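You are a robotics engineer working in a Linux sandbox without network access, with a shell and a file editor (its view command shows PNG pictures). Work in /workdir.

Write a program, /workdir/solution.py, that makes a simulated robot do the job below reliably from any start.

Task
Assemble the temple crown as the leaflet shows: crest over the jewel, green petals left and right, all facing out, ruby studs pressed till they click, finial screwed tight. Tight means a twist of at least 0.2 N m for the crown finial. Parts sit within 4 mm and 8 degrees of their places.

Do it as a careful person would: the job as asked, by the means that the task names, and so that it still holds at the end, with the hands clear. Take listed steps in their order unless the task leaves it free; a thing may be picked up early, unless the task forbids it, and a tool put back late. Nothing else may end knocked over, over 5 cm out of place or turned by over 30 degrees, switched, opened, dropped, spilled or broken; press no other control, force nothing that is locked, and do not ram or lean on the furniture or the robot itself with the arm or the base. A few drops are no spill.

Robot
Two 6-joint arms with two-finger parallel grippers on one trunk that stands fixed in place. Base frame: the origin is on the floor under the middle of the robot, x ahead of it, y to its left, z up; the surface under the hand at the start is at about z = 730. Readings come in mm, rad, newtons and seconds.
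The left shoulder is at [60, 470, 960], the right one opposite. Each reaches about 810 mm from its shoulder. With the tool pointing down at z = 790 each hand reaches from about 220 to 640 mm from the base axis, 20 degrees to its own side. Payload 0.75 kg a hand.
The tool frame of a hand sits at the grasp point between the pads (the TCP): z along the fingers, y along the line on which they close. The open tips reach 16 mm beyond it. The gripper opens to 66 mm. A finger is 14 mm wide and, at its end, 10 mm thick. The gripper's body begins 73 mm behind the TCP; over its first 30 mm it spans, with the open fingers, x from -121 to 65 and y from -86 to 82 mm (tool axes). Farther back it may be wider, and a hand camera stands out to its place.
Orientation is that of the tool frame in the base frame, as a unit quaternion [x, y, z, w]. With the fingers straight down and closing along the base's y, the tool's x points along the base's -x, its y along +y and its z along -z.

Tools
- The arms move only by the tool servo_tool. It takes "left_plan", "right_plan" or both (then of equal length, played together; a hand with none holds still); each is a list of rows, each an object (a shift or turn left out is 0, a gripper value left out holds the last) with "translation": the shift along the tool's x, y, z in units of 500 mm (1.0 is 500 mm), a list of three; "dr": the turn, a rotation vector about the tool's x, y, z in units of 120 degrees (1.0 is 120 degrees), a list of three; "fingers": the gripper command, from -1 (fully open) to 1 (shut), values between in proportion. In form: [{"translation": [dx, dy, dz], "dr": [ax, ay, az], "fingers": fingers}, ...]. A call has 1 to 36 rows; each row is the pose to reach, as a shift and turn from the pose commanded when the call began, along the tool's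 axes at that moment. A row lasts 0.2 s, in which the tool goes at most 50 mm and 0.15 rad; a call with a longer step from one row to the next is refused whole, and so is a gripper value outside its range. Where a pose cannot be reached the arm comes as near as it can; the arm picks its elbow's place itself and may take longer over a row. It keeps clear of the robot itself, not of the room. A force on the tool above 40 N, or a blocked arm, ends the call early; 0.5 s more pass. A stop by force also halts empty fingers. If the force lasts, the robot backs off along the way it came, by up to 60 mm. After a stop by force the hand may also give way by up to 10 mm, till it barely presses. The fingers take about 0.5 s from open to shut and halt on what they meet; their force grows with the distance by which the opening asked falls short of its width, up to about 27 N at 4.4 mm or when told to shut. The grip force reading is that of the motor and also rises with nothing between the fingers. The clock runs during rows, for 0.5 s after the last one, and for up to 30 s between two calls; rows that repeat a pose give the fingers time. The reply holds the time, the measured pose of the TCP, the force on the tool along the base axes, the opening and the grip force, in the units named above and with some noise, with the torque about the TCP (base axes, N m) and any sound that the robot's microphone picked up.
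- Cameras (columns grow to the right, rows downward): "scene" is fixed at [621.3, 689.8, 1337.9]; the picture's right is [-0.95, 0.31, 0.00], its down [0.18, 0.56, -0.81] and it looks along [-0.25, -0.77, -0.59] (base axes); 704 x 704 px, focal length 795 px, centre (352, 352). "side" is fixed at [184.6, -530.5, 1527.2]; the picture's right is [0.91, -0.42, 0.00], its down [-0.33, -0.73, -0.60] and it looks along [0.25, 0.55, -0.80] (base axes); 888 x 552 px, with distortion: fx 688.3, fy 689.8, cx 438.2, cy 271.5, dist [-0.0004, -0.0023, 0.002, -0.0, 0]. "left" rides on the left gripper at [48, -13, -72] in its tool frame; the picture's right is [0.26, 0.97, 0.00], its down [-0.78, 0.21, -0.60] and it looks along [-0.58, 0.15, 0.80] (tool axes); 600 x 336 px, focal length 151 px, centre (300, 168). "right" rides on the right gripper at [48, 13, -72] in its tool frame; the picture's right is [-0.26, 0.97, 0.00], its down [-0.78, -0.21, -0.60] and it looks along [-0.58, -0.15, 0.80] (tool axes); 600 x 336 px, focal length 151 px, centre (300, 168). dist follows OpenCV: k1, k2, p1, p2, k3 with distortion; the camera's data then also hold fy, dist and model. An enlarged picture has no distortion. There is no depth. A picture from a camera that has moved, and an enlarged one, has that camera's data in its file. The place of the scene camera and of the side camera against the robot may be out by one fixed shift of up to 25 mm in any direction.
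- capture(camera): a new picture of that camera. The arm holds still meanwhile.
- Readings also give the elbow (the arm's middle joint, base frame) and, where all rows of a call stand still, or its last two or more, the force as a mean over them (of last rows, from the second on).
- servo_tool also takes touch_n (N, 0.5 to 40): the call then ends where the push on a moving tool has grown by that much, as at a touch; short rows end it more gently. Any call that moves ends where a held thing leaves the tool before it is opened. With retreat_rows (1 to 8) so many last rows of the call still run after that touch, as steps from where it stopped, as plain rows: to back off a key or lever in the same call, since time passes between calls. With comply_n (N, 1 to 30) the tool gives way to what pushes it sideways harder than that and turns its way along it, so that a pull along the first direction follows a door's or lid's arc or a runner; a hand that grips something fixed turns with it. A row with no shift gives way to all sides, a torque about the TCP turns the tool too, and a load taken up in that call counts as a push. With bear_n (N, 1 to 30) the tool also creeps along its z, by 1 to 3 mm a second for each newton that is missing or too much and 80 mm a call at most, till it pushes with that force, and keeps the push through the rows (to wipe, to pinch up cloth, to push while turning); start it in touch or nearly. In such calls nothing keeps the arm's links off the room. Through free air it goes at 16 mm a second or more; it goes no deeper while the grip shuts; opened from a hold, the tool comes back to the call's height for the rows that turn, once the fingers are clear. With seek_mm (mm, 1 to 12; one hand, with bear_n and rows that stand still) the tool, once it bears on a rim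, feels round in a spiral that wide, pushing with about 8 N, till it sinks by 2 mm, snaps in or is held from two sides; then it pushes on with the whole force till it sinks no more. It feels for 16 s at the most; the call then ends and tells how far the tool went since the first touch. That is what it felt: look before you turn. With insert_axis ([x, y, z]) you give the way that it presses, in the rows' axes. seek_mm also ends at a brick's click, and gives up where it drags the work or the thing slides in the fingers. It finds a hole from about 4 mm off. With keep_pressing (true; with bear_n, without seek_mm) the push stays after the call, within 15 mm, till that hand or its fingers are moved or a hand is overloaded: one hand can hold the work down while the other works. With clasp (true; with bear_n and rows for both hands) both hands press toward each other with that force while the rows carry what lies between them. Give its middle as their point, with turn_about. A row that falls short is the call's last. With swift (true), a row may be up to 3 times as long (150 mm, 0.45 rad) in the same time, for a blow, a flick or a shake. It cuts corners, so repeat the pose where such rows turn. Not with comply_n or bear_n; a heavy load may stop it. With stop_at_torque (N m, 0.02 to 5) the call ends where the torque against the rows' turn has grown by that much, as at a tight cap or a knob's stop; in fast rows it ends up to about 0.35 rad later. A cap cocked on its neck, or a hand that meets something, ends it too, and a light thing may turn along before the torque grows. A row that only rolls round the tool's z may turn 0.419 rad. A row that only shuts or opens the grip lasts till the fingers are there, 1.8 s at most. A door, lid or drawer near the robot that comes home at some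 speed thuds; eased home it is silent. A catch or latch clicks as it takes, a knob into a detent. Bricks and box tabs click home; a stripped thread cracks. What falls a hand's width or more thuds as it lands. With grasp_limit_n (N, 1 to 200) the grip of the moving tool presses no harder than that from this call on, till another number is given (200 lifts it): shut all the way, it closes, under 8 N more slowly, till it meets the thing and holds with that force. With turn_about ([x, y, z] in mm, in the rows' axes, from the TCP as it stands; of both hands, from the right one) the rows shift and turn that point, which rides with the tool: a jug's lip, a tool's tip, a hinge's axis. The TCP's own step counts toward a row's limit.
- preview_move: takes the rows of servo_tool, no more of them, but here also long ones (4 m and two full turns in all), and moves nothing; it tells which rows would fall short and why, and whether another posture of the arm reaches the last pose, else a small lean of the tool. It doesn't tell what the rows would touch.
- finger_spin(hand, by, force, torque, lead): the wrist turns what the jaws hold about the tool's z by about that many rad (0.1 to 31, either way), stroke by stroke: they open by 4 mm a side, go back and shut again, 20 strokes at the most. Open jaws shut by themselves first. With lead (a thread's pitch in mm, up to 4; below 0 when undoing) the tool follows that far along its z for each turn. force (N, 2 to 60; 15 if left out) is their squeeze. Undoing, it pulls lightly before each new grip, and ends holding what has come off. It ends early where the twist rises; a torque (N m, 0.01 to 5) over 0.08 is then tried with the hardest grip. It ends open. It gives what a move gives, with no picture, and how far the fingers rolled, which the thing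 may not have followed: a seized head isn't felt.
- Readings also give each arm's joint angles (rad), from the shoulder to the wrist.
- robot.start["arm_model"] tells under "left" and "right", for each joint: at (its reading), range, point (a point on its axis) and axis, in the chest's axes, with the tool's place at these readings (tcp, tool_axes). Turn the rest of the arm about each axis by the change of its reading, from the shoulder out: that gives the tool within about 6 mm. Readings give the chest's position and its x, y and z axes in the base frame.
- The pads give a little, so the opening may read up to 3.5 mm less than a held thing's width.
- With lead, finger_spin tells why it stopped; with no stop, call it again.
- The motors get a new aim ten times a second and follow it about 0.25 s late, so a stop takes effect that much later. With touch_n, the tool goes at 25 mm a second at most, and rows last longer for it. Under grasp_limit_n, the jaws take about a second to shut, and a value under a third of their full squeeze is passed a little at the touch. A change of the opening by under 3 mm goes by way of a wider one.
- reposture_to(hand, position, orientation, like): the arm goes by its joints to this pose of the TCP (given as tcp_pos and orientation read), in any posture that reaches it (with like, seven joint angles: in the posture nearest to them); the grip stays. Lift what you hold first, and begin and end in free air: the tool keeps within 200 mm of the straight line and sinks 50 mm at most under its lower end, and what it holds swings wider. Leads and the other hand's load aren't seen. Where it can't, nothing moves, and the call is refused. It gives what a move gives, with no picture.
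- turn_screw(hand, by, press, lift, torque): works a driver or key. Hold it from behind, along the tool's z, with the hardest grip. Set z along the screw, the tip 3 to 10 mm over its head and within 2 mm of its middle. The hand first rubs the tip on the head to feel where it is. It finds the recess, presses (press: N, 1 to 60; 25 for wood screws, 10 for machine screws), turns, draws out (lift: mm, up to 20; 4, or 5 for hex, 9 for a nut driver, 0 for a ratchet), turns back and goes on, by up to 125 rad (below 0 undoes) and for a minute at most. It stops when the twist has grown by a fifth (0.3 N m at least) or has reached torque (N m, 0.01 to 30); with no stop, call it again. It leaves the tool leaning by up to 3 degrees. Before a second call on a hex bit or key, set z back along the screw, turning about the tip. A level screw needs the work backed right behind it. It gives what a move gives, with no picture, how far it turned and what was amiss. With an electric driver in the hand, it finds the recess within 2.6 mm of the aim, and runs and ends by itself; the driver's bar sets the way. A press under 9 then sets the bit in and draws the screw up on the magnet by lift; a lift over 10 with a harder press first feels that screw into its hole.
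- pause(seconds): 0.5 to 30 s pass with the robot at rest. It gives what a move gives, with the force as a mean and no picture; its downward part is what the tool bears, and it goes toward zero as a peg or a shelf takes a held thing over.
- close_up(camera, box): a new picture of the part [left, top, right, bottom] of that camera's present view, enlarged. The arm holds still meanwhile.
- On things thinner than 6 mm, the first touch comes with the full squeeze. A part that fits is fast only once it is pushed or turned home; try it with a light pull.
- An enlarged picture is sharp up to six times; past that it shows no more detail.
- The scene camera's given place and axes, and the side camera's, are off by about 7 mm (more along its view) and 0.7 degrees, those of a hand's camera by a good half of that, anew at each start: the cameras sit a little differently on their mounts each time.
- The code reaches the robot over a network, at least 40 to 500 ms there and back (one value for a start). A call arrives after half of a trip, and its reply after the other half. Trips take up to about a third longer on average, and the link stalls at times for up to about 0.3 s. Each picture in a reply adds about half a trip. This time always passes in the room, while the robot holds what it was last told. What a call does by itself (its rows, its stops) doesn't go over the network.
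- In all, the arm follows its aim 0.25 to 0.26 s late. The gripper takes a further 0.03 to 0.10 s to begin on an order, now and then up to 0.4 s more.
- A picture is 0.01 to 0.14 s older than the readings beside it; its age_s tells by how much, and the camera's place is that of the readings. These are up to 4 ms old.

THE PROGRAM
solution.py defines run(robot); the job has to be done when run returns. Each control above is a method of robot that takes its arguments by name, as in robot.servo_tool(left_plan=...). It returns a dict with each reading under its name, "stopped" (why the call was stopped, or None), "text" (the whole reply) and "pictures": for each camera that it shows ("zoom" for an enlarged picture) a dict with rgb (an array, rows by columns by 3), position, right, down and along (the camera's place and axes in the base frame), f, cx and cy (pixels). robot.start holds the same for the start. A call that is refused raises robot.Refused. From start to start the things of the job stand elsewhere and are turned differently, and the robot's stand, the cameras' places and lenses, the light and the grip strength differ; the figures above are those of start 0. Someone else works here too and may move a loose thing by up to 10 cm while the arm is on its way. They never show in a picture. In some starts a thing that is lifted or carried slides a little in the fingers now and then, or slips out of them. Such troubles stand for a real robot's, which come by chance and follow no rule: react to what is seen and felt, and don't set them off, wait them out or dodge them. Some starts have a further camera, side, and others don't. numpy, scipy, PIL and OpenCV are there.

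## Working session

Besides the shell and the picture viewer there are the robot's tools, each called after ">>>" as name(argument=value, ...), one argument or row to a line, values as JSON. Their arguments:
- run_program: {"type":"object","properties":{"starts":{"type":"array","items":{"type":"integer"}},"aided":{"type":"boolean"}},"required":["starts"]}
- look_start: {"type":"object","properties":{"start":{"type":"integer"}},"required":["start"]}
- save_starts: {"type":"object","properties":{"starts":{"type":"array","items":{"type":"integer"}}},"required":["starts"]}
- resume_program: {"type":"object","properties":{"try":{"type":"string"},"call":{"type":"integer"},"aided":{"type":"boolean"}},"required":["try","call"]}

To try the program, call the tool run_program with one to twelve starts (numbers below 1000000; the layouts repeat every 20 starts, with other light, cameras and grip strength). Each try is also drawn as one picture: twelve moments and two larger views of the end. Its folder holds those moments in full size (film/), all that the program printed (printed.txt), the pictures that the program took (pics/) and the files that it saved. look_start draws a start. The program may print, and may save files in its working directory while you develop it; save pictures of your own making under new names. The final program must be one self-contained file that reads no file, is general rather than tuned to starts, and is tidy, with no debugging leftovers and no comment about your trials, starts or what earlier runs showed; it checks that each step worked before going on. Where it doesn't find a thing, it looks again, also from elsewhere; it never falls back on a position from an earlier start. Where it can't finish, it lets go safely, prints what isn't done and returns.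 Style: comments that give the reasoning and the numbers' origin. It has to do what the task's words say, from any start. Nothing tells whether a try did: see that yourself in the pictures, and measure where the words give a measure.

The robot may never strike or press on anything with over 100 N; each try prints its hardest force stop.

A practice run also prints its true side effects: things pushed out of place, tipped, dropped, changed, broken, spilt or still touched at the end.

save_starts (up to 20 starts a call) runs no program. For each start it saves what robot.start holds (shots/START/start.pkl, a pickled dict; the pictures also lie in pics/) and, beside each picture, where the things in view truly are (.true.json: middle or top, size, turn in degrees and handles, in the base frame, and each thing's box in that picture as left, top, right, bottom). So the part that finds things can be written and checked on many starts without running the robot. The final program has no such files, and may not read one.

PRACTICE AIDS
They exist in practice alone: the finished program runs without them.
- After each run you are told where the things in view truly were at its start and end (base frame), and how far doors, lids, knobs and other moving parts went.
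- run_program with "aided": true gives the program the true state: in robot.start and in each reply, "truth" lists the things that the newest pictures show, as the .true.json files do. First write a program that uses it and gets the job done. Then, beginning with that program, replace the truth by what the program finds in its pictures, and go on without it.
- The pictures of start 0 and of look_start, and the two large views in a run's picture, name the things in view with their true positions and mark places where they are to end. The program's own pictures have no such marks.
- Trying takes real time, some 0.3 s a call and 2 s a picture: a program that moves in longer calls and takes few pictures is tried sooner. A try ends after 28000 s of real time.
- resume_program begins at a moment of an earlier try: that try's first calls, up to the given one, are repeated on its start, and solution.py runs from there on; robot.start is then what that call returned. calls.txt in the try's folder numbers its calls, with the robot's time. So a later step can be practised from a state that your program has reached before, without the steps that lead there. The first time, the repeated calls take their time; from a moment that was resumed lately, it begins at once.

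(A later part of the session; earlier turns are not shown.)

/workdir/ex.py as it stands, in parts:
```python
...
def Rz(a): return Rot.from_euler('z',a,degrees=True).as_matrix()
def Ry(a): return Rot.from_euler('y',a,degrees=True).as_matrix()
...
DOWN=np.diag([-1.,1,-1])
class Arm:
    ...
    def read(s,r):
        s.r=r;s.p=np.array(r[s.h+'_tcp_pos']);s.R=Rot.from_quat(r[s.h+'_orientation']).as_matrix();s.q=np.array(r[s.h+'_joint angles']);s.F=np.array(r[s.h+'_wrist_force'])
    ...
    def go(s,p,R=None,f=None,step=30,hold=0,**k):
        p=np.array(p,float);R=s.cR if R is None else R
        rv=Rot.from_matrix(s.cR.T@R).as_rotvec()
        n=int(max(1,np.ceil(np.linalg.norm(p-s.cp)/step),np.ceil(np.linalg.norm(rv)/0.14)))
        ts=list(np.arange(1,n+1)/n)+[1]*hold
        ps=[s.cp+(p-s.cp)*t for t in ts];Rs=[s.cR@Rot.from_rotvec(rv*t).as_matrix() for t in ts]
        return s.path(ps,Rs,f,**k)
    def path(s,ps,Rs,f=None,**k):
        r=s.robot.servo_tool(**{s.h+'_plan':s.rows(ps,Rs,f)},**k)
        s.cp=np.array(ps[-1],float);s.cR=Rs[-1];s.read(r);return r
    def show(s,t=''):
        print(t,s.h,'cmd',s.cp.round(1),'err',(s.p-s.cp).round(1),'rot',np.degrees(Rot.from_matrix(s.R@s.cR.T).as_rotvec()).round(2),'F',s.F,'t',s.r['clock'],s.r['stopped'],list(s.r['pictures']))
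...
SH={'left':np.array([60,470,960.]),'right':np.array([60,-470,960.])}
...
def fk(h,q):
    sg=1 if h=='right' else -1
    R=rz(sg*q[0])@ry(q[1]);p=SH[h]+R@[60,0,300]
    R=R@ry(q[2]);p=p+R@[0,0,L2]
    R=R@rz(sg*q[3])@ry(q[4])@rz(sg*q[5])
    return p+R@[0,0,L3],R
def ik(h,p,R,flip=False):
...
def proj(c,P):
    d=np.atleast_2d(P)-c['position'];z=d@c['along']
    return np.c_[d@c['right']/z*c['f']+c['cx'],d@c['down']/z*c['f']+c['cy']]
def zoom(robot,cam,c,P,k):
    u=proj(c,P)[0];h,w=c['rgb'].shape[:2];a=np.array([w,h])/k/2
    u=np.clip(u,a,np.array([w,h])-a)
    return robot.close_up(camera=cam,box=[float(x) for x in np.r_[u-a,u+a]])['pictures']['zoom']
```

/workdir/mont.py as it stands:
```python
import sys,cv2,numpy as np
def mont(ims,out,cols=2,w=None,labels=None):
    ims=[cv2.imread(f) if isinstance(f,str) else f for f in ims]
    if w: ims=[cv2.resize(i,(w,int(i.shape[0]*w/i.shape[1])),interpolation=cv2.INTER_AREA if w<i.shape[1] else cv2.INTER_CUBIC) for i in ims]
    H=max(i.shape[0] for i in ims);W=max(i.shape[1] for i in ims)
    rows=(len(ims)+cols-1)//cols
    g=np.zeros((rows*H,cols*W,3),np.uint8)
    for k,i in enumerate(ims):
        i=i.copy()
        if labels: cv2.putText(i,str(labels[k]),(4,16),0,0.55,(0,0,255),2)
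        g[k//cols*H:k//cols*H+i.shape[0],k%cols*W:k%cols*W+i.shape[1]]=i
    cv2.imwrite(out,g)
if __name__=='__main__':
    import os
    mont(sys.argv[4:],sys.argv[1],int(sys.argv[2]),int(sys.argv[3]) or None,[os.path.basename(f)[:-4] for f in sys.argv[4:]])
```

>>> run_program(
  starts=[0],
)

```text
start 0: the program ran to its end; ended at 23 s after 18 calls; force stops 0; side effects: none; picture: runs/005_start0/film.png
truly, at the start (base frame, mm): red petal middle [342.0, -176.0, 780.0], turned -90.0 degrees; green petal middle [342.0, -246.0, 780.0], turned -90.0 degrees; red petal middle [342.0, -316.0, 780.0], turned -90.0 degrees; red petal middle [412.0, -176.0, 780.0], turned -90.0 degrees; red petal middle [412.0, -246.0, 780.0], turned -90.0 degrees; green petal middle [412.0, -316.0, 780.0], turned -90.0 degrees; gold crest middle [492.0, -186.0, 791.0], turned -90.0 degrees; halo middle [567.0, -301.0, 828.0], turned -90.0 degrees; wide tier middle [447.0, 105.0, 773.0], turned -7.0 degrees; round tier middle [314.0, 336.0, 761.0], turned 153.0 degrees; beaded ring middle [535.0, 222.0, 751.0], turned 102.0 degrees; small tier middle [493.0, 327.0, 758.0], turned 6.0 degrees; ruby stud middle [522.0, 24.0, 760.0], turned -90.0 degrees; ruby stud middle [522.0, -26.0, 760.0], turned -90.0 degrees; ruby stud middle [522.0, -76.0, 760.0], turned -90.0 degrees; ruby stud middle [572.0, 24.0, 760.0], turned -90.0 degrees
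truly, at the end (base frame, mm): red petal middle [342.0, -176.0, 780.0], turned -90.0 degrees; green petal middle [342.0, -246.0, 780.0], turned -90.0 degrees; red petal middle [342.0, -316.0, 780.0], turned -90.0 degrees; red petal middle [412.0, -176.0, 780.0], turned -90.0 degrees; red petal middle [412.0, -246.0, 780.0], turned -90.0 degrees; green petal middle [412.0, -316.0, 780.0], turned -90.0 degrees; gold crest middle [492.0, -186.0, 791.0], turned -90.0 degrees; halo middle [567.0, -301.0, 828.0], turned -90.0 degrees; wide tier middle [447.0, 105.0, 773.0], turned -7.0 degrees; round tier middle [314.0, 336.0, 761.0], turned 153.0 degrees; beaded ring middle [535.0, 222.0, 751.0], turned 102.0 degrees; small tier middle [493.0, 327.0, 758.0], turned 6.0 degrees; ruby stud middle [522.0, 24.0, 760.0], turned -90.0 degrees; ruby stud middle [522.0, -26.0, 760.0], turned -90.0 degrees; ruby stud middle [522.0, -76.0, 760.0], turned -90.0 degrees; ruby stud middle [572.0, 24.0, 760.0], turned -90.0 degrees
[ 0.20965525  0.5774892  -0.78901895]
[0.8318564  0.0582207  1.82187245 0.18800302 0.90761237 1.08381971]
 right cmd [ 330. -130.  980.] err [-0.4  2.3 -3.6] rot [-0.55  0.35 -0.1 ] F [3.  4.7 0.8] t 6.8 None []
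[0.8318564  0.0582207  1.82187245 0.18800302 0.90761237 1.08381971]
 right cmd [ 330. -130.  980.] err [-0.3  1.9 -3.7] rot [-0.29  0.39  0.02] F [3.5 4.2 0.3] t 8.8 None []
[ 0.8318564   0.0582207   1.82187245  0.18800302  0.90761237 -0.48697662]
 right cmd [ 330. -130.  980.] err [-0.4  1.  -3.7] rot [-0.37  0.39 -0.13] F [ 1.6  3.4 -1.1] t 12.6 None []
[ 0.8318564   0.0582207   1.82187245  0.18800302  0.90761237 -0.48697662]
 right cmd [ 330. -130.  980.] err [-1.   0.6 -3.8] rot [-0.52  0.56 -0.01] F [ 1.6  2.9 -0.7] t 14.6 None []
[ 0.8318564   0.0582207   1.82187245  0.18800302  0.90761237 -2.05777295]
 right cmd [ 330. -130.  980.] err [-0.1  1.  -2.9] rot [-0.31  0.28 -0.  ] F [0.7 1.4 0.1] t 18.4 None []
```

```bash
cd /workdir; cat > grid.py <<'E'
from ex import *
import cv2
from mont import mont
log=pickle.load(open('runs/005_start0/log.pkl','rb'))
ims=[]
for k in [0,1,3,4]:
    r,a,b=log[k]
    p=np.array(r['right_tcp_pos']);R=Rot.from_quat(r['right_orientation']).as_matrix()
    for c in ([a,b] if k!=4 else [a]):
        im=np.clip((c['rgb'][:,:,::-1]/255.)**0.6*255,0,255).astype(np.uint8).copy()
        ax=1 if k==3 else 0
        for u in range(-120,121,20):
            for z in range(-180,21,20):
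                P=p+R[:,ax]*u+R[:,2]*z
                x,y=proj(c,P)[0]
                cv2.circle(im,(int(x),int(y)),3 if u==0 or z==0 else 2,(0,0,255) if (u==0 or z==0) else (0,255,255),-1)
        ims.append(im)
mont([ims[i] for i in [0,4,6,1,3,5]],'v/a.png',3,660)
E
python3 grid.py
```

```text
(no output)
```

View /workdir/v/a.png

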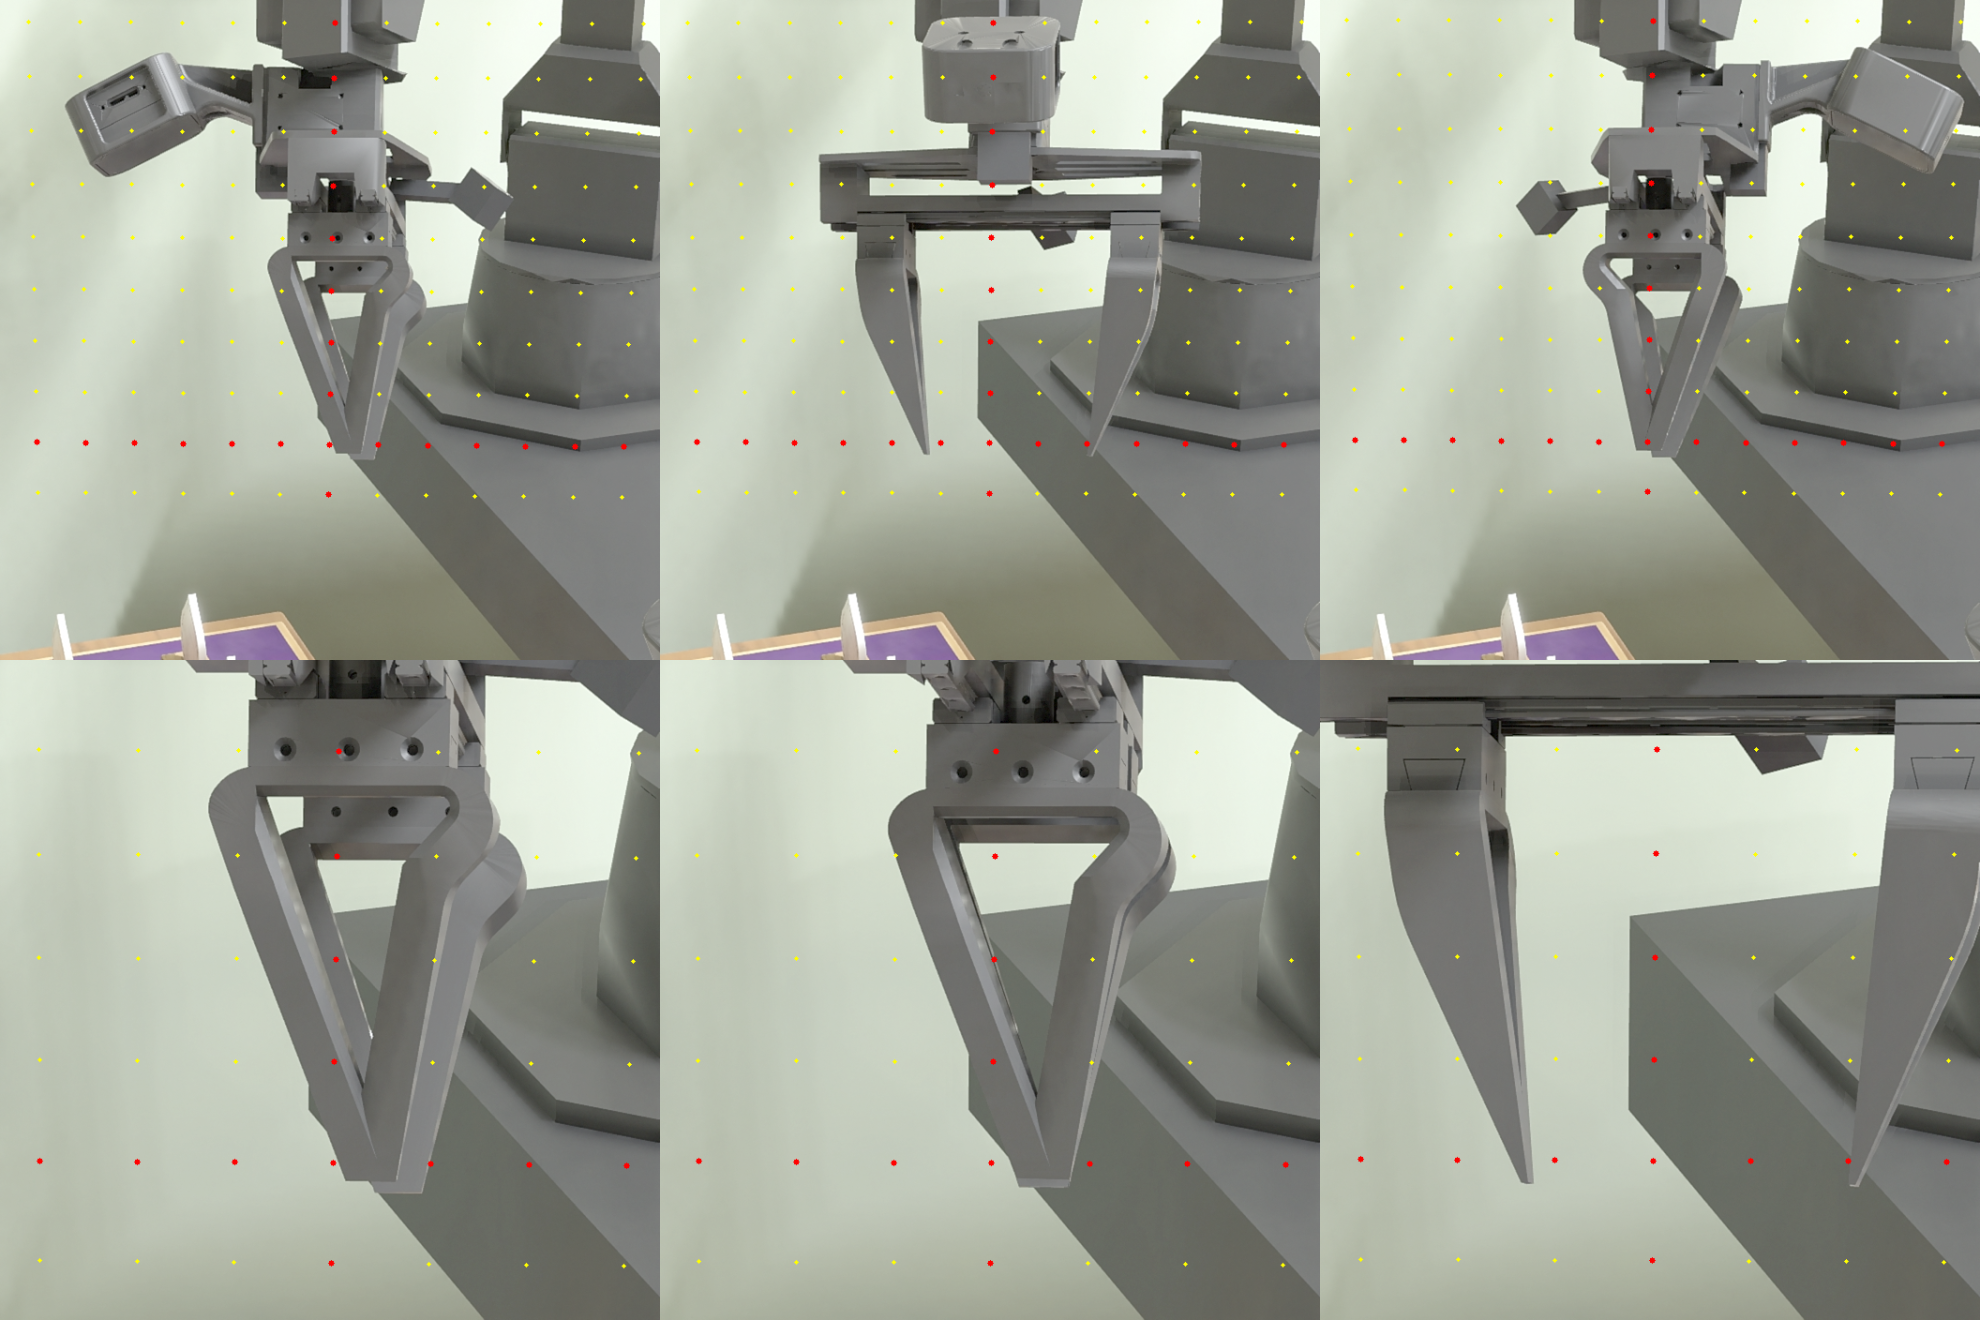

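```bash
cd /workdir
cat >> ex.py <<'E'
def gojoint(A,q1,f=None,hold=2):
    q0=ik(A.h,A.cp,A.cR)
    n=2
    while True:
        P=[fk(A.h,q0+(q1-q0)*t) for t in np.arange(n+1)/n]
        if max(max(np.linalg.norm(a[0]-b[0])/40,Rot.from_matrix(a[1].T@b[1]).magnitude()/0.14) for a,b in zip(P,P[1:]))<1:break
        n+=1
    P=P[1:]+[P[-1]]*hold
    for i in range(0,len(P),36):
        r=A.path([p[0] for p in P[i:i+36]],[p[1] for p in P[i:i+36]],f)
    return r
E
cat ex.py > solution.py; cat >> solution.py <<'E'
def run(robot):
    L=Arm(robot,'left');R=Arm(robot,'right')
    rng=np.random.default_rng(int(robot.start['pictures']['scene']['f']*10))
    log=[]
    cr=[t for t in robot.start['truth'] if t['name']=='gold crest'][0]['centre']
    B=np.array([cr[0]-100,cr[1]+160,780.])
    for A,O,sg in [(R,L,-1),(L,R,1)]:
        O.go([250,-sg*400,1050],DOWN)
        n=0
        while n<(30 if A is R else 16):
            tg=B+[rng.uniform(-50,170),rng.uniform(-280,60) if A is R else rng.uniform(-60,120),0] if n%2 else B
            az=np.degrees(np.arctan2(*(tg-SH[A.h])[[1,0]]))
            Rm=Rz(az+rng.uniform(-70,70))@Ry(-rng.uniform(0,45))@Rz(rng.uniform(-150,150))@DOWN
            p=tg-Rm[:,2]*rng.uniform(120,220)-Rm[:,0]*rng.uniform(0,50)
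            q=ik(A.h,p,Rm)
            if q is None or q[2]<0.8 or q[1]>1.1 or abs(q[3])>1.5 or not 0.3<q[4]<2.1 or abs(q[5])>2.9 or p[2]<940:continue
            qa=ik(A.h,A.cp,A.cR)
            if min(fk(A.h,qa+(q-qa)*t)[0][2] for t in np.linspace(0,1,20))<938:continue
            gojoint(A,q);A.read(robot.pause(seconds=0.6));A.show(n)
            a=robot.close_up(camera=A.h,box=[0,0,600,336])['pictures']['zoom']
            b=zoom(robot,A.h,a,tg,3)
            log.append((A.h,dict(A.r),q,[a,b]));n+=1
    pickle.dump((B,log),open('log.pkl','wb'))
E
```

```text
(no output)
```

>>> run_program(
  starts=[0,7],
  aided=true,
)

```text
start 0: the program ran to its end; ended at 254 s after 187 calls; force stops 0; side effects: none; picture: runs/006_start0/film.png
truly, at the start (base frame, mm): red petal middle [342.0, -176.0, 780.0], turned -90.0 degrees; green petal middle [342.0, -246.0, 780.0], turned -90.0 degrees; red petal middle [342.0, -316.0, 780.0], turned -90.0 degrees; red petal middle [412.0, -176.0, 780.0], turned -90.0 degrees; red petal middle [412.0, -246.0, 780.0], turned -90.0 degrees; green petal middle [412.0, -316.0, 780.0], turned -90.0 degrees; gold crest middle [492.0, -186.0, 791.0], turned -90.0 degrees; halo middle [567.0, -301.0, 828.0], turned -90.0 degrees; wide tier middle [447.0, 105.0, 773.0], turned -7.0 degrees; round tier middle [314.0, 336.0, 761.0], turned 153.0 degrees; beaded ring middle [535.0, 222.0, 751.0], turned 102.0 degrees; small tier middle [493.0, 327.0, 758.0], turned 6.0 degrees; ruby stud middle [522.0, 24.0, 760.0], turned -90.0 degrees; ruby stud middle [522.0, -26.0, 760.0], turned -90.0 degrees; ruby stud middle [522.0, -76.0, 760.0], turned -90.0 degrees; ruby stud middle [572.0, 24.0, 760.0], turned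 -90.0 degrees
truly, at the end (base frame, mm): red petal middle [342.0, -176.0, 780.0], turned -90.0 degrees; green petal middle [342.0, -246.0, 780.0], turned -90.0 degrees; red petal middle [342.0, -316.0, 780.0], turned -90.0 degrees; red petal middle [412.0, -176.0, 780.0], turned -90.0 degrees; red petal middle [412.0, -246.0, 780.0], turned -90.0 degrees; green petal middle [412.0, -316.0, 780.0], turned -90.0 degrees; gold crest middle [492.0, -186.0, 791.0], turned -90.0 degrees; halo middle [567.0, -301.0, 828.0], turned -90.0 degrees; wide tier middle [447.0, 105.0, 773.0], turned -7.0 degrees; round tier middle [314.0, 336.0, 761.0], turned 153.0 degrees; beaded ring middle [535.0, 222.0, 751.0], turned 102.0 degrees; small tier middle [493.0, 327.0, 758.0], turned 6.0 degrees; ruby stud middle [522.0, 24.0, 760.0], turned -90.0 degrees; ruby stud middle [522.0, -26.0, 760.0], turned -90.0 degrees; ruby stud middle [522.0, -76.0, 760.0], turned -90.0 degrees; ruby stud middle [572.0, 24.0, 760.0], turned -90.0 degrees
[-0.12  0.34  0.03] F [-3.2 -2.3  0. ] t 130.1 None []
24 right cmd [287.8  -5.3 964.4] err [ 2.   0.9 -9.7] rot [-1.22  0.12  0.33] F [ 1.2  4.5 -0.5] t 136.7 None []
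25 right cmd [ 487.4 -290.4  962.1] err [ 1.7  3.2 -6.1] rot [-0.03  0.87 -0.19] F [ 5.3  2.4 -0.6] t 141.1 None []
26 right cmd [403.3 -99.5 953.3] err [-0.5 -1.9 -0.8] rot [-0.33  0.23 -0.44] F [-4.6 -3.  -0.1] t 145.3 None []
27 right cmd [ 423.4 -274.8  967.4] err [-0.5  3.6 -4.7] rot [0.33 1.03 0.08] F [ 4.   1.7 -0.4] t 149.3 None []
28 right cmd [393.  -55.7 973. ] err [ 0.5 -0.   0.1] rot [-0.35  0.22  0.03] F [-5.3 -6.6 -2.1] t 154.1 None []
29 right cmd [296.  -56.2 967.3] err [ 2.1  1.1 -6.7] rot [-0.68  0.13 -0.87] F [2.1 6.3 0.4] t 159.3 None []
0 left cmd [367.  -20.9 952.4] err [0.4 1.5 2.9] rot [ 0.08 -0.23  0.17] F [-5.6  6.7 -1.7] t 167.9 None []
1 left cmd [355.2  87.6 942.4] err [ 3.9  2.  -4.7] rot [0.79 0.03 0.09] F [ 2.3 -4.5 -0.1] t 175.0 None []
2 left cmd [350.5  14.8 994.4] err [-3.6  1.   0.2] rot [ 0.23 -0.15 -0.25] F [-2.9  4.8 -1.5] t 179.3 None []
3 left cmd [464.4 106.6 948.8] err [-3.  -1.1  1.7] rot [ 0.01 -0.07 -0.14] F [-5.7  5.6 -0.8] t 185.6 None []
4 left cmd [319.9  37.5 963. ] err [ 2.9  1.1 -5. ] rot [ 0.81 -0.02  0.14] F [ 2.4 -5.2 -1.5] t 194.0 None []
5 left cmd [516.6 125.  989.3] err [-2.8 -1.4  2.1] rot [-0.19  0.26 -0.28] F [-5.6  3.7 -1.4] t 201.3 None []
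6 left cmd [333.   25.5 956.8] err [ 4.4  0.9 -4.8] rot [ 0.69 -0.09 -0.21] F [ 4.  -5.1 -0.8] t 204.9 None []
7 left cmd [427.9  69.4 980.5] err [-3.3 -0.6  0.6] rot [ 0.11  0.17 -0.68] F [-3.6  4.1 -1. ] t 212.4 None []
8 left cmd [382.3  53.8 960.7] err [-1.1 -1.1 -5.8] rot [ 0.72  0.38 -0.44] F [ 4.2 -4.3 -0.4] t 218.2 None []
9 left cmd [448.3 122.4 957.2] err [1.2 2.3 1.3] rot [-0.2   0.11  0.08] F [-4.3  6.2 -0.8] t 224.9 None []
10 left cmd [342.5  16.9 954.2] err [ 0.7 -0.  -8. ] rot [ 1.23  0.06 -0.15] F [ 4.8 -6.   0.3] t 228.1 None []
11 left cmd [455.6  78.1 969.5] err [-2.1 -1.2 -7. ] rot [ 0.37  0.72 -0.28] F [ 5.9 -3.8 -0.2] t 233.9 None []
12 left cmd [348.7  28.8 985.7] err [-0.3  0.3 -5.7] rot [0.65 0.39 0.22] F [ 3.4 -5.6 -0.1] t 237.3 None []
13 left cmd [369.7 120.  943.1] err [ 0.2 -1.9 -2.2] rot [ 0.32  0.32 -0.2 ] F [ 3.6 -3.2 -0.2] t 241.1 None []
14 left cmd [386.1  31.5 945.4] err [0.9 4.1 1.6] rot [ 0.19 -0.08  0.56] F [-3.9  5.8 -0.6] t 246.3 None []
15 left cmd [475.4 156.7 969.8] err [-2.2 -2.5 -5. ] rot [ 0.16  0.5  -0.37] F [ 5.2 -3.4 -0.1] t 253.5 None []

start 7: the program ran to its end; ended at 262 s after 186 calls; force stops 0; side effects: none; picture: runs/006_start7/film.png
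truly, at the start (base frame, mm): red petal middle [292.0, -126.0, 780.0], turned -90.0 degrees; green petal middle [292.0, -196.0, 780.0], turned -90.0 degrees; red petal middle [292.0, -266.0, 780.0], turned -90.0 degrees; red petal middle [362.0, -126.0, 780.0], turned -90.0 degrees; red petal middle [362.0, -196.0, 780.0], turned -90.0 degrees; green petal middle [362.0, -266.0, 780.0], turned -90.0 degrees; gold crest middle [442.0, -136.0, 791.0], turned -90.0 degrees; halo middle [517.0, -251.0, 828.0], turned -90.0 degrees; wide tier middle [319.0, 177.0, 773.0], turned 14.0 degrees; round tier middle [492.0, 354.0, 761.0], turned 136.0 degrees; beaded ring middle [373.0, 417.0, 737.0], turned 100.0 degrees; small tier middle [429.0, 238.0, 758.0], turned -143.0 degrees; ruby stud middle [472.0, 74.0, 760.0], turned -90.0 degrees; ruby stud middle [472.0, 24.0, 760.0], turned -90.0 degrees; ruby stud middle [472.0, -26.0, 760.0], turned -90.0 degrees; ruby stud middle [522.0, 74.0, 760.0], turned -90.0 degrees
truly, at the end (base frame, mm): red petal middle [292.0, -126.0, 780.0], turned -90.0 degrees; green petal middle [292.0, -196.0, 780.0], turned -90.0 degrees; red petal middle [292.0, -266.0, 780.0], turned -90.0 degrees; red petal middle [362.0, -126.0, 780.0], turned -90.0 degrees; red petal middle [362.0, -196.0, 780.0], turned -90.0 degrees; green petal middle [362.0, -266.0, 780.0], turned -90.0 degrees; gold crest middle [442.0, -136.0, 791.0], turned -90.0 degrees; halo middle [519.0, -259.0, 828.0], turned -90.0 degrees; wide tier middle [319.0, 177.0, 773.0], turned 14.0 degrees; round tier middle [492.0, 354.0, 761.0], turned 136.0 degrees; beaded ring middle [373.0, 417.0, 737.0], turned 100.0 degrees; small tier middle [429.0, 238.0, 758.0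], turned -143.0 degrees; ruby stud middle [472.0, 74.0, 760.0], turned -90.0 degrees; ruby stud middle [472.0, 24.0, 760.0], turned -90.0 degrees; ruby stud middle [472.0, -26.0, 760.0], turned -90.0 degrees; ruby stud middle [522.0, 74.0, 760.0], turned -90.0 degrees
.07 -8.74] F [-5.5 -4.8 -1.5] t 137.7 None []
24 right cmd [332.6  -2.8 952.6] err [ 80.5 -31.1  -7.3] rot [ 1.83  8.5  -7.66] F [7.2 6.9 0.4] t 143.2 None []
25 right cmd [ 283.4 -155.9  959.5] err [ 56.3 -19.6   1.5] rot [ 2.5   8.32 -8.25] F [ 3.   3.5 -0.2] t 149.4 None []
26 right cmd [334.4  -7.6 993.2] err [ 81.9 -38.3   2.4] rot [ 2.62  7.8  -7.97] F [-4.5 -5.9 -1.4] t 153.7 None []
27 right cmd [ 460.3 -249.5  951.3] err [ 33.7 -11.6  -8.2] rot [ 5.81  6.93 -4.61] F [ 3.6 10.6 11.2] t 158.6 None []
28 right cmd [323.  -17.7 957.9] err [ 76.  -29.9   3.6] rot [ 2.83  8.14 -7.65] F [-4.1 -5.2 -1.5] t 165.3 None []
29 right cmd [ 374.  -181.6  964.4] err [ 52.5 -32.7 -13.3] rot [ 2.58  8.6  -7.88] F [ 4.7  2.3 -0.7] t 174.0 None []
0 left cmd [302.9  27.2 969.1] err [ 0.9  0.5 -2.3] rot [0.54 0.07 0.45] F [-3.3  5.9 -0.8] t 185.2 None []
1 left cmd [339.4  96.8 943.8] err [ 2.7 -0.3 -6.6] rot [0.67 0.61 0.1 ] F [ 2.4 -5.7 -0.7] t 191.4 None []
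2 left cmd [294.   36.1 986.8] err [ 3.7  0.5 -4.7] rot [1.18 0.23 0.67] F [ 1.9 -4.5 -0.5] t 195.3 None []
3 left cmd [381.6 210.  951.8] err [-1.2 -3.8 -3.3] rot [ 0.15  0.57 -0.73] F [ 4.  -3.  -0.4] t 201.1 None []
4 left cmd [322.2 141.2 961. ] err [ 2.3 -0.9 -1.4] rot [0.12 0.48 0.09] F [ 3.8 -2.8  0.6] t 205.9 None []
5 left cmd [ 406.4  127.4 1000.3] err [0.5 3.7 0.9] rot [0.1  0.41 0.5 ] F [-4.   4.6 -1.1] t 210.4 None []
6 left cmd [281.1  35.1 982.3] err [2.7 1.2 2.9] rot [-0.05 -0.12  0.4 ] F [-1.3  2.   0.1] t 217.9 None []
7 left cmd [455.   97.  945.1] err [2.9 0.8 3.3] rot [-0.05  0.05 -0.03] F [-0.6  0.   2.4] t 222.4 None []
8 left cmd [291.6  61.4 954.4] err [ 4.2 -1.6 -7.9] rot [0.73 0.4  0.03] F [ 2.8 -6.  -0.5] t 226.6 None []
9 left cmd [354.9  83.4 951. ] err [-0.  -1.6 -4.6] rot [ 0.79  0.53 -0.51] F [ 2.2 -3.6 -0.5] t 230.6 None []
10 left cmd [342.2  18.1 972. ] err [1.2 2.7 1.5] rot [0.37 0.17 0.08] F [-2.7  5.2 -1.2] t 235.7 None []
11 left cmd [212.9  28.8 954.9] err [ 2.7 -1.2 -5.1] rot [ 0.78 -0.07  0.2 ] F [ 1.6 -6.5 -0.5] t 240.5 None []
12 left cmd [325.5  56.4 951.3] err [-3.2  0.4  2.1] rot [ 0.25  0.13 -0.02] F [-4.2  4.3  0.4] t 244.2 None []
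13 left cmd [266.3  12.2 994.3] err [-1.7  3.5  0.4] rot [ 0.1   0.08 -0.56] F [-2.3  6.9 -2.1] t 248.0 None []
14 left cmd [274.7  27.  971.6] err [-0.5 -1.  -6.2] rot [ 1.02  0.33 -0.69] F [ 2.7 -6.3  1. ] t 251.7 None []
15 left cmd [371.2  34.3 974. ] err [-2.7 -0.4 -0.5] rot [ 0.55  0.06 -1.09] F [-4.   4.5 -0.5] t 261.2 None []
```

```bash
cd /workdir; ls runs; P=$(ls -d runs/*_start0 | tail -1)/pics; python3 mont.py v/a.png 4 490 $(ls $P/*zoom.png | head -24)
```

```text
002_start0
003_start0
004_start0
005_start0
006_start0
006_start7
```

View /workdir/v/a.png

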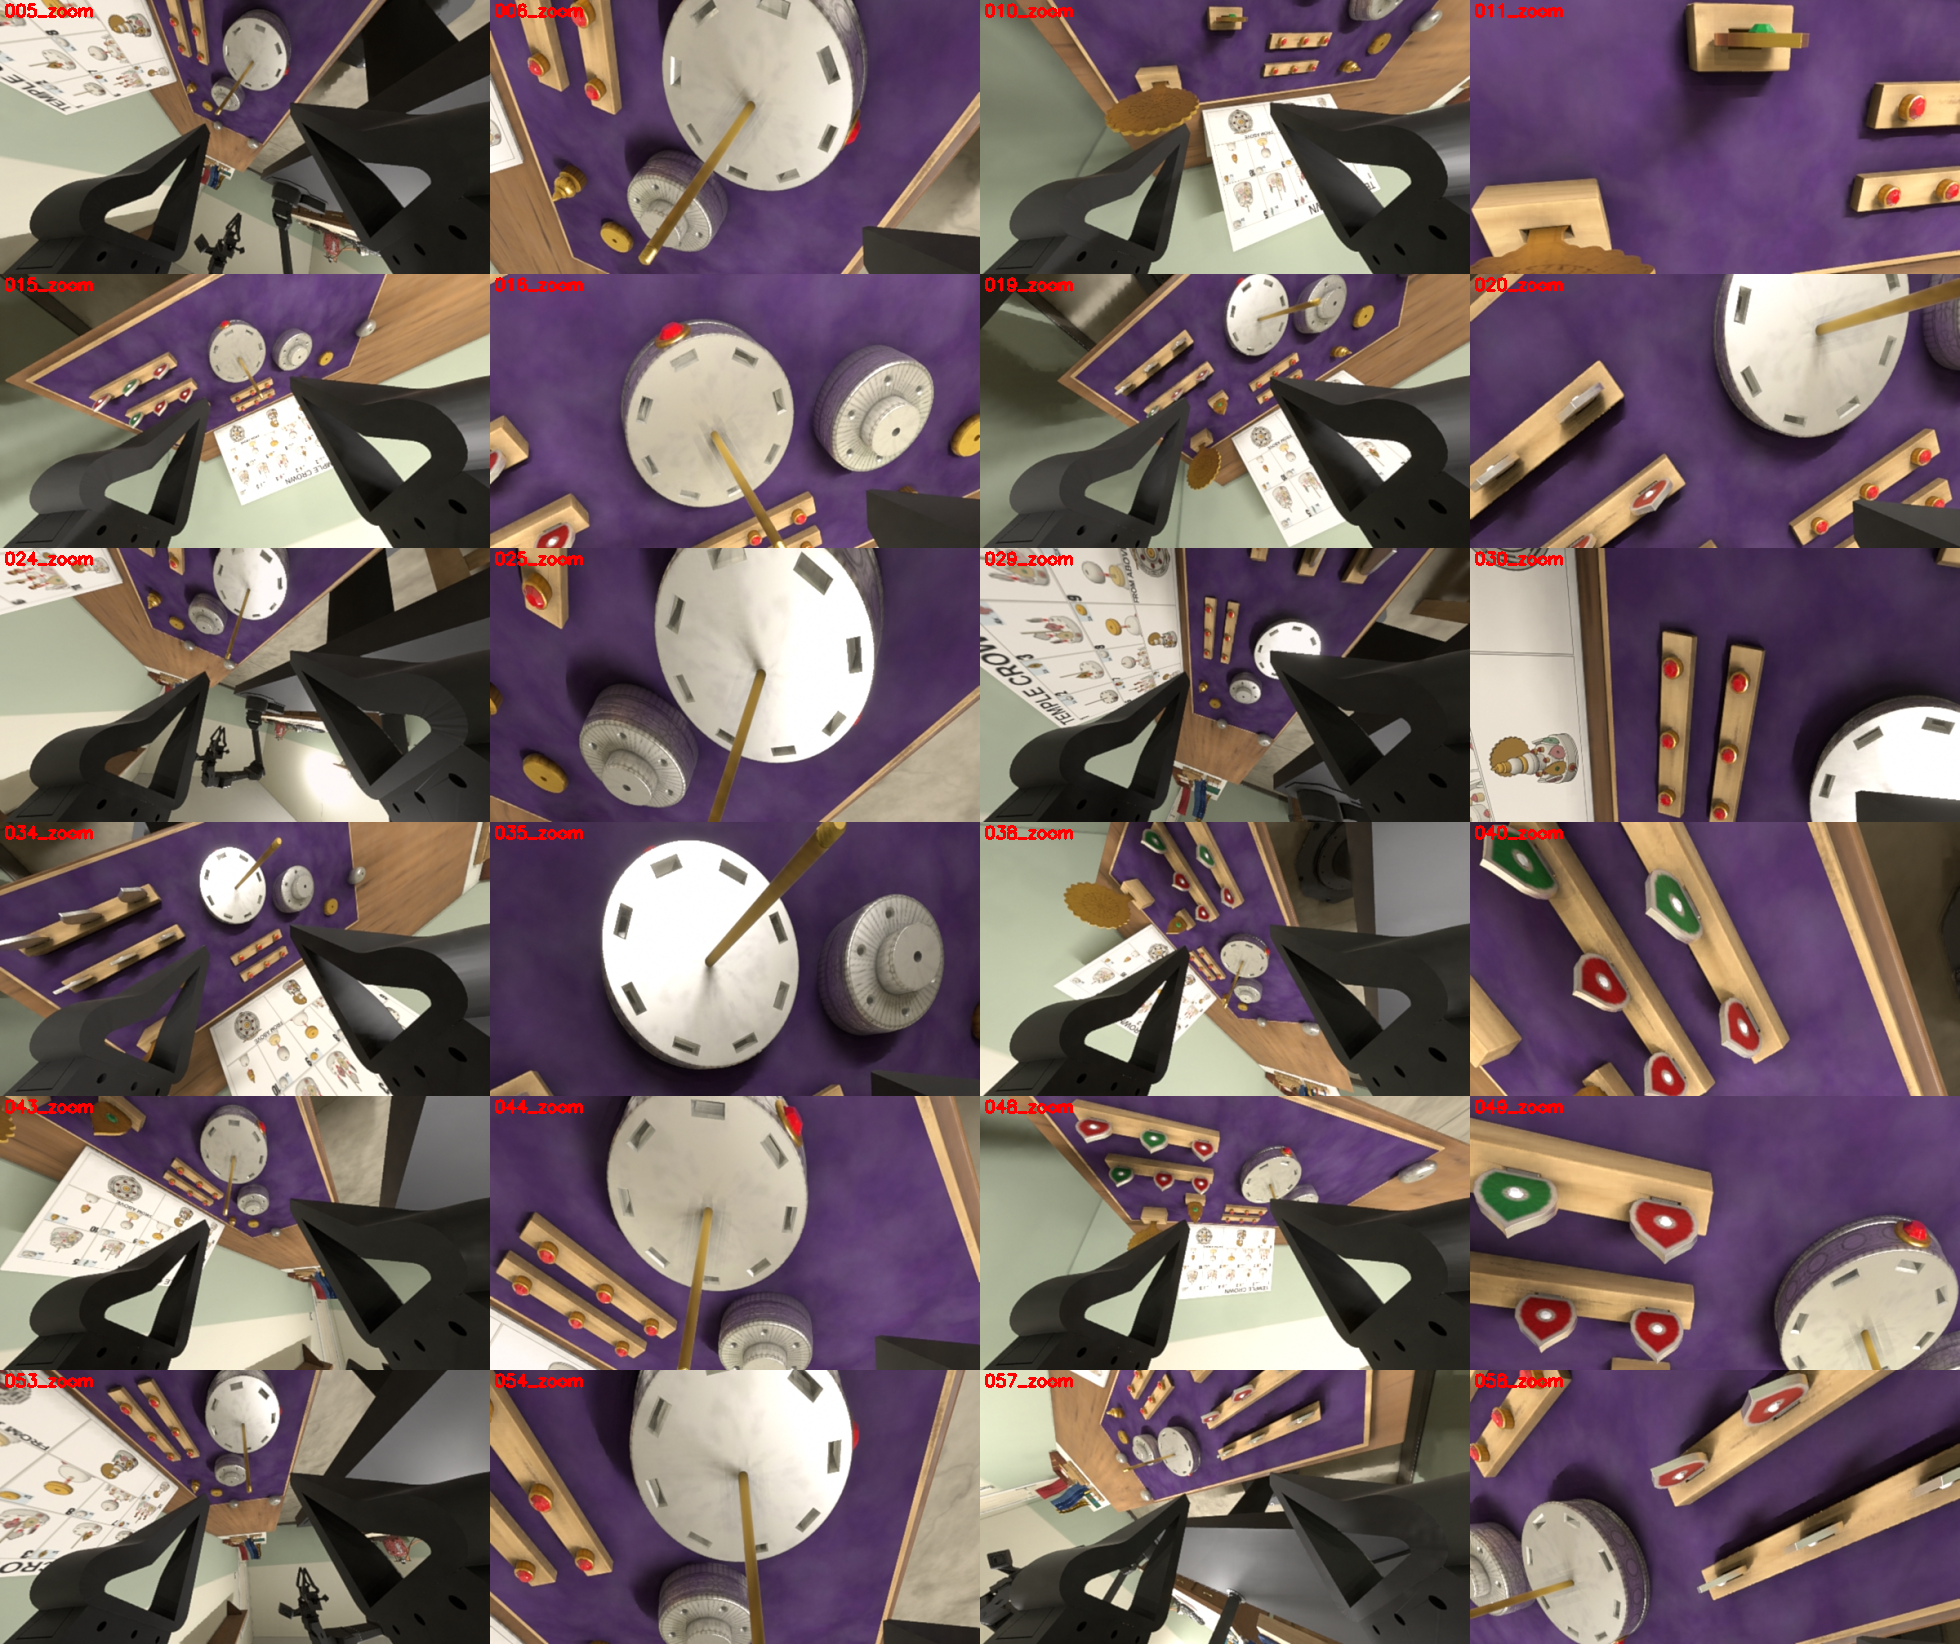

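```bash
cd /workdir; head -26 runs/006_start7/printed.txt | cut -c1-200 | sed -n 1,26p | awk 'NR>0{print}' | cut -d' ' -f1,4-60 | tail -22; python3 -c "
import pickle
B,log=pickle.load(open('runs/006_start7/log.pkl','rb'))
import numpy as np
for i,(h,r,q,p) in enumerate(log[:30]):
    d=np.array(r['right_joint angles'])[[0,1,3,4,5,6]]-q
    if abs(d).max()>0.04: print(i,q.round(2),d.round(2)); 
" | head -4; grep -v 'close_up\|pause' runs/006_start7/calls.txt | head -40 | cut -c1-200 | awk 'NF>4'
```

```text
4 [248.3  17.8 977.8] err [-0.3 -1.9 -0.1] rot [-0.46 -0.11  0.36] F [-0.1 -5.5 -1. ] t 31.6 None []
5 [226.   -1.7 946.5] err [-0.4  0.2 -7.7] rot [-0.67 -0.3  -0.32] F [ 0.5  6.5 -1.1] t 38.6 None []
6 [325.  -15.6 976.9] err [-0.8 -0.5  0.2] rot [-0.45 -0.39  0.39] F [-2.8 -6.  -0.7] t 47.0 None []
7 [ 472.4 -196.4  943.5] err [ 0.3  1.6 -7.5] rot [-0.23  0.9  -0.32] F [ 5.3  2.7 -1.6] t 51.6 None []
8 [283.7 -91.9 950.2] err [ 1.8  0.2 -2.5] rot [-0.31  0.08 -0.57] F [ 1.1  3.7 -0.9] t 56.4 None []
9 [346.7 -93.7 990.8] err [-3.   0.1  1.7] rot [-0.22 -0.2   0.69] F [-3.1 -5.1 -2.1] t 62.4 None []
10 [325.7  18.7 944.4] err [-0.9 -1.3 -1.1] rot [-0.36 -0.16 -0.61] F [-3.5 -8.4 -1.7] t 67.1 None []
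11 [ 368.8 -108.2  986.3] err [-0.9  1.4 -6. ] rot [-0.75  0.29 -0.04] F [ 2.7  5.7 -0.1] t 72.7 None []
12 [311.8 -25.7 987.1] err [ 1.4 -2.3  0.2] rot [-0.05 -0.22 -0.41] F [-2.4 -5.7 -1.2] t 79.6 None []
13 [ 432.7 -103.7  973.9] err [-1.4 -0.4  1.7] rot [-0.19  0.    0.57] F [-6.  -5.3 -2. ] t 84.7 None []
14 [397.2 -63.  956.7] err [-0.7  1.6 -8.8] rot [-0.65  0.09  0.68] F [ 4.6  4.4 -0.3] t 90.8 None []
15 [ 209.9 -292.3  966. ] err [19.  24.4  9.3] rot [ 2.06  7.51 -9.85] F [-0.3 -0.6  1. ] t 96.0 None []
16 [304.1  14.  963.1] err [70.9  2.1  1.6] rot [ 1.45  7.72 -9.94] F [-4.3 -8.5 -2.3] t 101.5 None []
17 [ 389.2 -185.9  988.4] err [ 37.2  -8.  -19.4] rot [  1.52   8.56 -10.48] F [6.1 3.3 0.1] t 106.7 None []
18 [342.5  14.1 945.7] err [ 79.5 -29.8   2.5] rot [ 2.66  8.03 -7.56] F [-3.  -2.5 -0.6] t 110.7 None []
19 [ 378.  -150.5  992.8] err [ 63.  -35.6 -17.2] rot [ 2.2   8.96 -8.2 ] F [6.9 4.2 0.9] t 115.1 None []
20 [354.2   3.9 944.4] err [ 77.1 -33.5   0.5] rot [ 2.51  8.2  -7.74] F [-4.8 -5.6 -0.5] t 121.3 None []
21 [ 315.9 -105.6  978.3] err [ 66.2 -26.5  -4.1] rot [ 2.2   8.43 -8.2 ] F [4.6 5.4 1.3] t 125.7 None []
22 [347.6 -29.3 983.4] err [ 79.  -36.3   1.3] rot [ 2.71  8.12 -7.8 ] F [-5.3 -6.5 -1.8] t 131.7 None []
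23 [349.9  23.8 978.2] err [ 85.6 -37.2   1.7] rot [ 2.54  8.07 -8.74] F [-5.5 -4.8 -1.5] t 137.7 None []
24 [332.6  -2.8 952.6] err [ 80.5 -31.1  -7.3] rot [ 1.83  8.5  -7.66] F [7.2 6.9 0.4] t 143.2 None []
25 [ 283.4 -155.9  959.5] err [ 56.3 -19.6   1.5] rot [ 2.5   8.32 -8.25] F [ 3.   3.5 -0.2] t 149.4 None []
15 [ 1.03 -0.78  2.65 -0.29  0.69 -0.5 ] [-0.05  0.17 -0.15  0.08  0.04  0.11]
16 [ 1.19  0.55  1.12 -0.23  1.3   0.95] [-0.16  0.24 -0.45  0.14  0.25 -0.02]
17 [ 0.64  0.21  1.55  0.16  1.29 -0.97] [-0.11  0.15 -0.15  0.1   0.09  0.08]
18 [ 1.03  0.74  0.81  0.04  1.52 -0.31] [-0.19  0.3  -0.56  0.15  0.32 -0.  ]
```

```bash
cd /workdir
cat > vis.py <<'E'
import numpy as np, cv2, json, pickle
from scipy.optimize import least_squares
from scipy.spatial.transform import Rotation as Rot
class Cam:
    def __init__(s,d):
        s.p=np.array(d['position'],float);M=np.array([d['right'],d['down'],d['along']],float)
        u,_,vt=np.linalg.svd(M);s.R=(u@vt).T;s.f=d['f'];s.c=np.array([d['cx'],d['cy']])-0.5;s.rgb=d.get('rgb')
    def moved(s,x):
        import copy;c=copy.copy(s);c.p=s.p+x[:3];c.R=Rot.from_rotvec(x[3:6]).as_matrix()@s.R;return c
    def proj(s,P):
        d=(np.asarray(P,float)-s.p)@s.R;return d[...,:2]/np.maximum(d[...,2:],1e-3)*s.f+s.c
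    def ray(s,u):
        u=(np.asarray(u,float)-s.c)/s.f;return np.concatenate([u,np.ones_like(u[...,:1])],-1)@s.R.T
    def onz(s,u,z):
        d=s.ray(u);return s.p+d*((z-s.p[2])/d[...,2:])
    def rect(s,O,ex,ey,w,h,k):
        a,b=np.meshgrid(np.arange(-w*k,w*k+1)/k,np.arange(-h*k,h*k+1)/k)
        u=s.proj(np.array(O)+a[...,None]*ex+b[...,None]*ey).astype(np.float32)
        return cv2.remap(s.rgb,u[...,0],u[...,1],cv2.INTER_CUBIC)
def load(f):
    d=json.load(open(f+'.json'));d['rgb']=cv2.imread(f+'.png')[:,:,::-1].copy();return Cam(d)
E
cat > m1.py <<'E'
from vis import *
P='runs/002_start0/pics/'
k=704/600
Z={i:load(P+f'{i:03d}_zoom') for i in range(8,18)}
obs=[(13,(887-600,171),(447,105,801)),(15,(444,979-600),(535,222,758)),(16,(883-600,846-600),(493,327,772)),(17,(1510-1200,822-600),(314,336,777)),
(14,(1524-1200,103),(522,-76,770)),(14,(1567-1200,227),(522,-26,770)),(14,(1613-1200,361),(522,24,770)),(14,(1318-1200,142),(572,-76,770)),(14,(1352-1200,269),(572,-26,770)),(14,(1388-1200,407),(572,24,770)),(12,(126,95),(412,-176,811)),(12,(311,65),(342,-176,811))]
def res(x): return np.concatenate([(Z[i].moved(x).proj(X)-np.array(u)*k)/Z[i].f*900 for i,u,X in obs]+[x[:3]/30])
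s=least_squares(res,np.zeros(6));print(s.x,s.fun.round(1))
c=Z[12].moved(s.x)
for z in [775,777,779,781,783]: print(z,c.onz(np.array([300,380])*k,z).round(1),[c.onz(np.array(u)*k,z).round(1) for u in [(151,410),(445,350),(256,295),(349,471),(118,390),(483,378)]])
print([ (z,c.onz(np.array([298,27])*k,z).round(1)) for z in [905,910,915,920]])
c=Z[14].moved(s.x)
for z in [755,757,759]:print(z,[c.onz(np.array(u)*k,z).round(1) for u in [(1474-1200,110),(1557-1200,96),(1682-1200,457),(1587-1200,476)]])
print([c.onz(np.array(u)*k,745).round(1) for u in [(1683-1200,493),(1592-1200,512)]])
c=Z[12].moved(s.x)
for z in [760,763,766]:print(z,[c.onz(np.array(u)*k,z).round(1) for u in [(118,236),(178,226)]])
print([c.onz(np.array(u)*k,745).round(1) for u in [(122,279),(180,269)]])
c=load(P+'000_scene').moved(s.x);print([c.onz(np.array(u),745).round(1) for u in [(126,261),(202,698),(597,587)]],[c.onz(np.array(u),745).round(1) for u in [(121,258),(197,703),(604,588)]])
c=Z[15].moved(s.x);print('finial',c.onz(np.array([185,868-600-40])*k,745))
np.save('sc0.npy',s.x)
E
python3 m1.py
```

```text
[-2.47247164e+00  7.16252663e+00  6.36838835e+00  9.78241366e-03
 -3.78829988e-03  9.87826616e-03] [ 0.5 -0.2  0.  -0.3 -0.1 -0.3  0.   0.5  0.4  0.3 -0.   0.2 -0.3  0.3
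  0.   0.1 -0.2  0.1 -0.3  0.1  0.6 -0.5 -0.8 -0.2 -0.1  0.2  0.2]
775 [390.2 -33.8 775. ] [array([442.9, -32.9, 775. ]), array([337.3, -35.2, 775. ]), array([389.9, -86.8, 775. ]), array([389.9,  18.4, 775. ]), array([450.6, -47.1, 775. ]), array([330.4, -16.1, 775. ])]
777 [391.  -31.3 777. ] [array([443.5, -30.3, 777. ]), array([338.3, -32.7, 777. ]), array([390.7, -84. , 777. ]), array([390.7,  20.8, 777. ]), array([451.2, -44.5, 777. ]), array([331.5, -13.6, 777. ])]
779 [391.8 -28.7 779. ] [array([444.1, -27.7, 779. ]), array([339.2, -30.1, 779. ]), array([391.5, -81.2, 779. ]), array([391.5,  23.2, 779. ]), array([451.8, -41.8, 779. ]), array([332.5, -11.1, 779. ])]
781 [392.6 -26.1 781. ] [array([444.7, -25.2, 781. ]), array([340.2, -27.5, 781. ]), array([392.3, -78.5, 781. ]), array([392.3,  25.6, 781. ]), array([452.4, -39.2, 781. ]), array([333.5,  -8.5, 781. ])]
783 [393.4 -23.6 783. ] [array([445.3, -22.6, 783. ]), array([341.2, -25. , 783. ]), array([393.1, -75.7, 783. ]), array([393.1,  28. , 783. ]), array([453. , -36.6, 783. ]), array([334.5,  -6. , 783. ])]
[(905, array([386.9, -45.4, 905. ])), (910, array([389.6, -36.9, 910. ])), (915, array([392.2, -28.5, 915. ])), (920, array([394.9, -20. , 920. ]))]
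755 [array([532.1, -97.8, 755. ]), array([511.5, -97.3, 755. ]), array([511.3,  42.8, 755. ]), array([532.5,  42.6, 755. ])]
757 [array([532.4, -95.1, 757. ]), array([511.8, -94.6, 757. ]), array([511.6,  45. , 757. ]), array([532.8,  44.8, 757. ])]
759 [array([532.7, -92.4, 759. ]), array([512.2, -91.9, 759. ]), array([512. ,  47.2, 759. ]), array([533.1,  47. , 759. ])]
[array([511.8,  43.4, 745. ]), array([532.4,  43.4, 745. ])]
760 [array([ 422. , -160.1,  760. ]), array([ 398.8, -159.8,  760. ])]
763 [array([ 423.1, -155.7,  763. ]), array([ 399.9, -155.4,  763. ])]
766 [array([ 424.1, -151.3,  766. ]), array([ 401., -151.,  766.])]
[array([ 422.9, -153.4,  745. ]), array([ 400.3, -153.2,  745. ])]
[array([ 629.3, -376.7,  745. ]), array([630. , 337.6, 745. ]), array([274.4, 340. , 745. ])] [array([ 635.6, -387.9,  745. ]), array([634.4, 340.6, 745. ]), array([269. , 342.8, 745. ])]
finial [579.90046322 151.26790006 745.        ]
```

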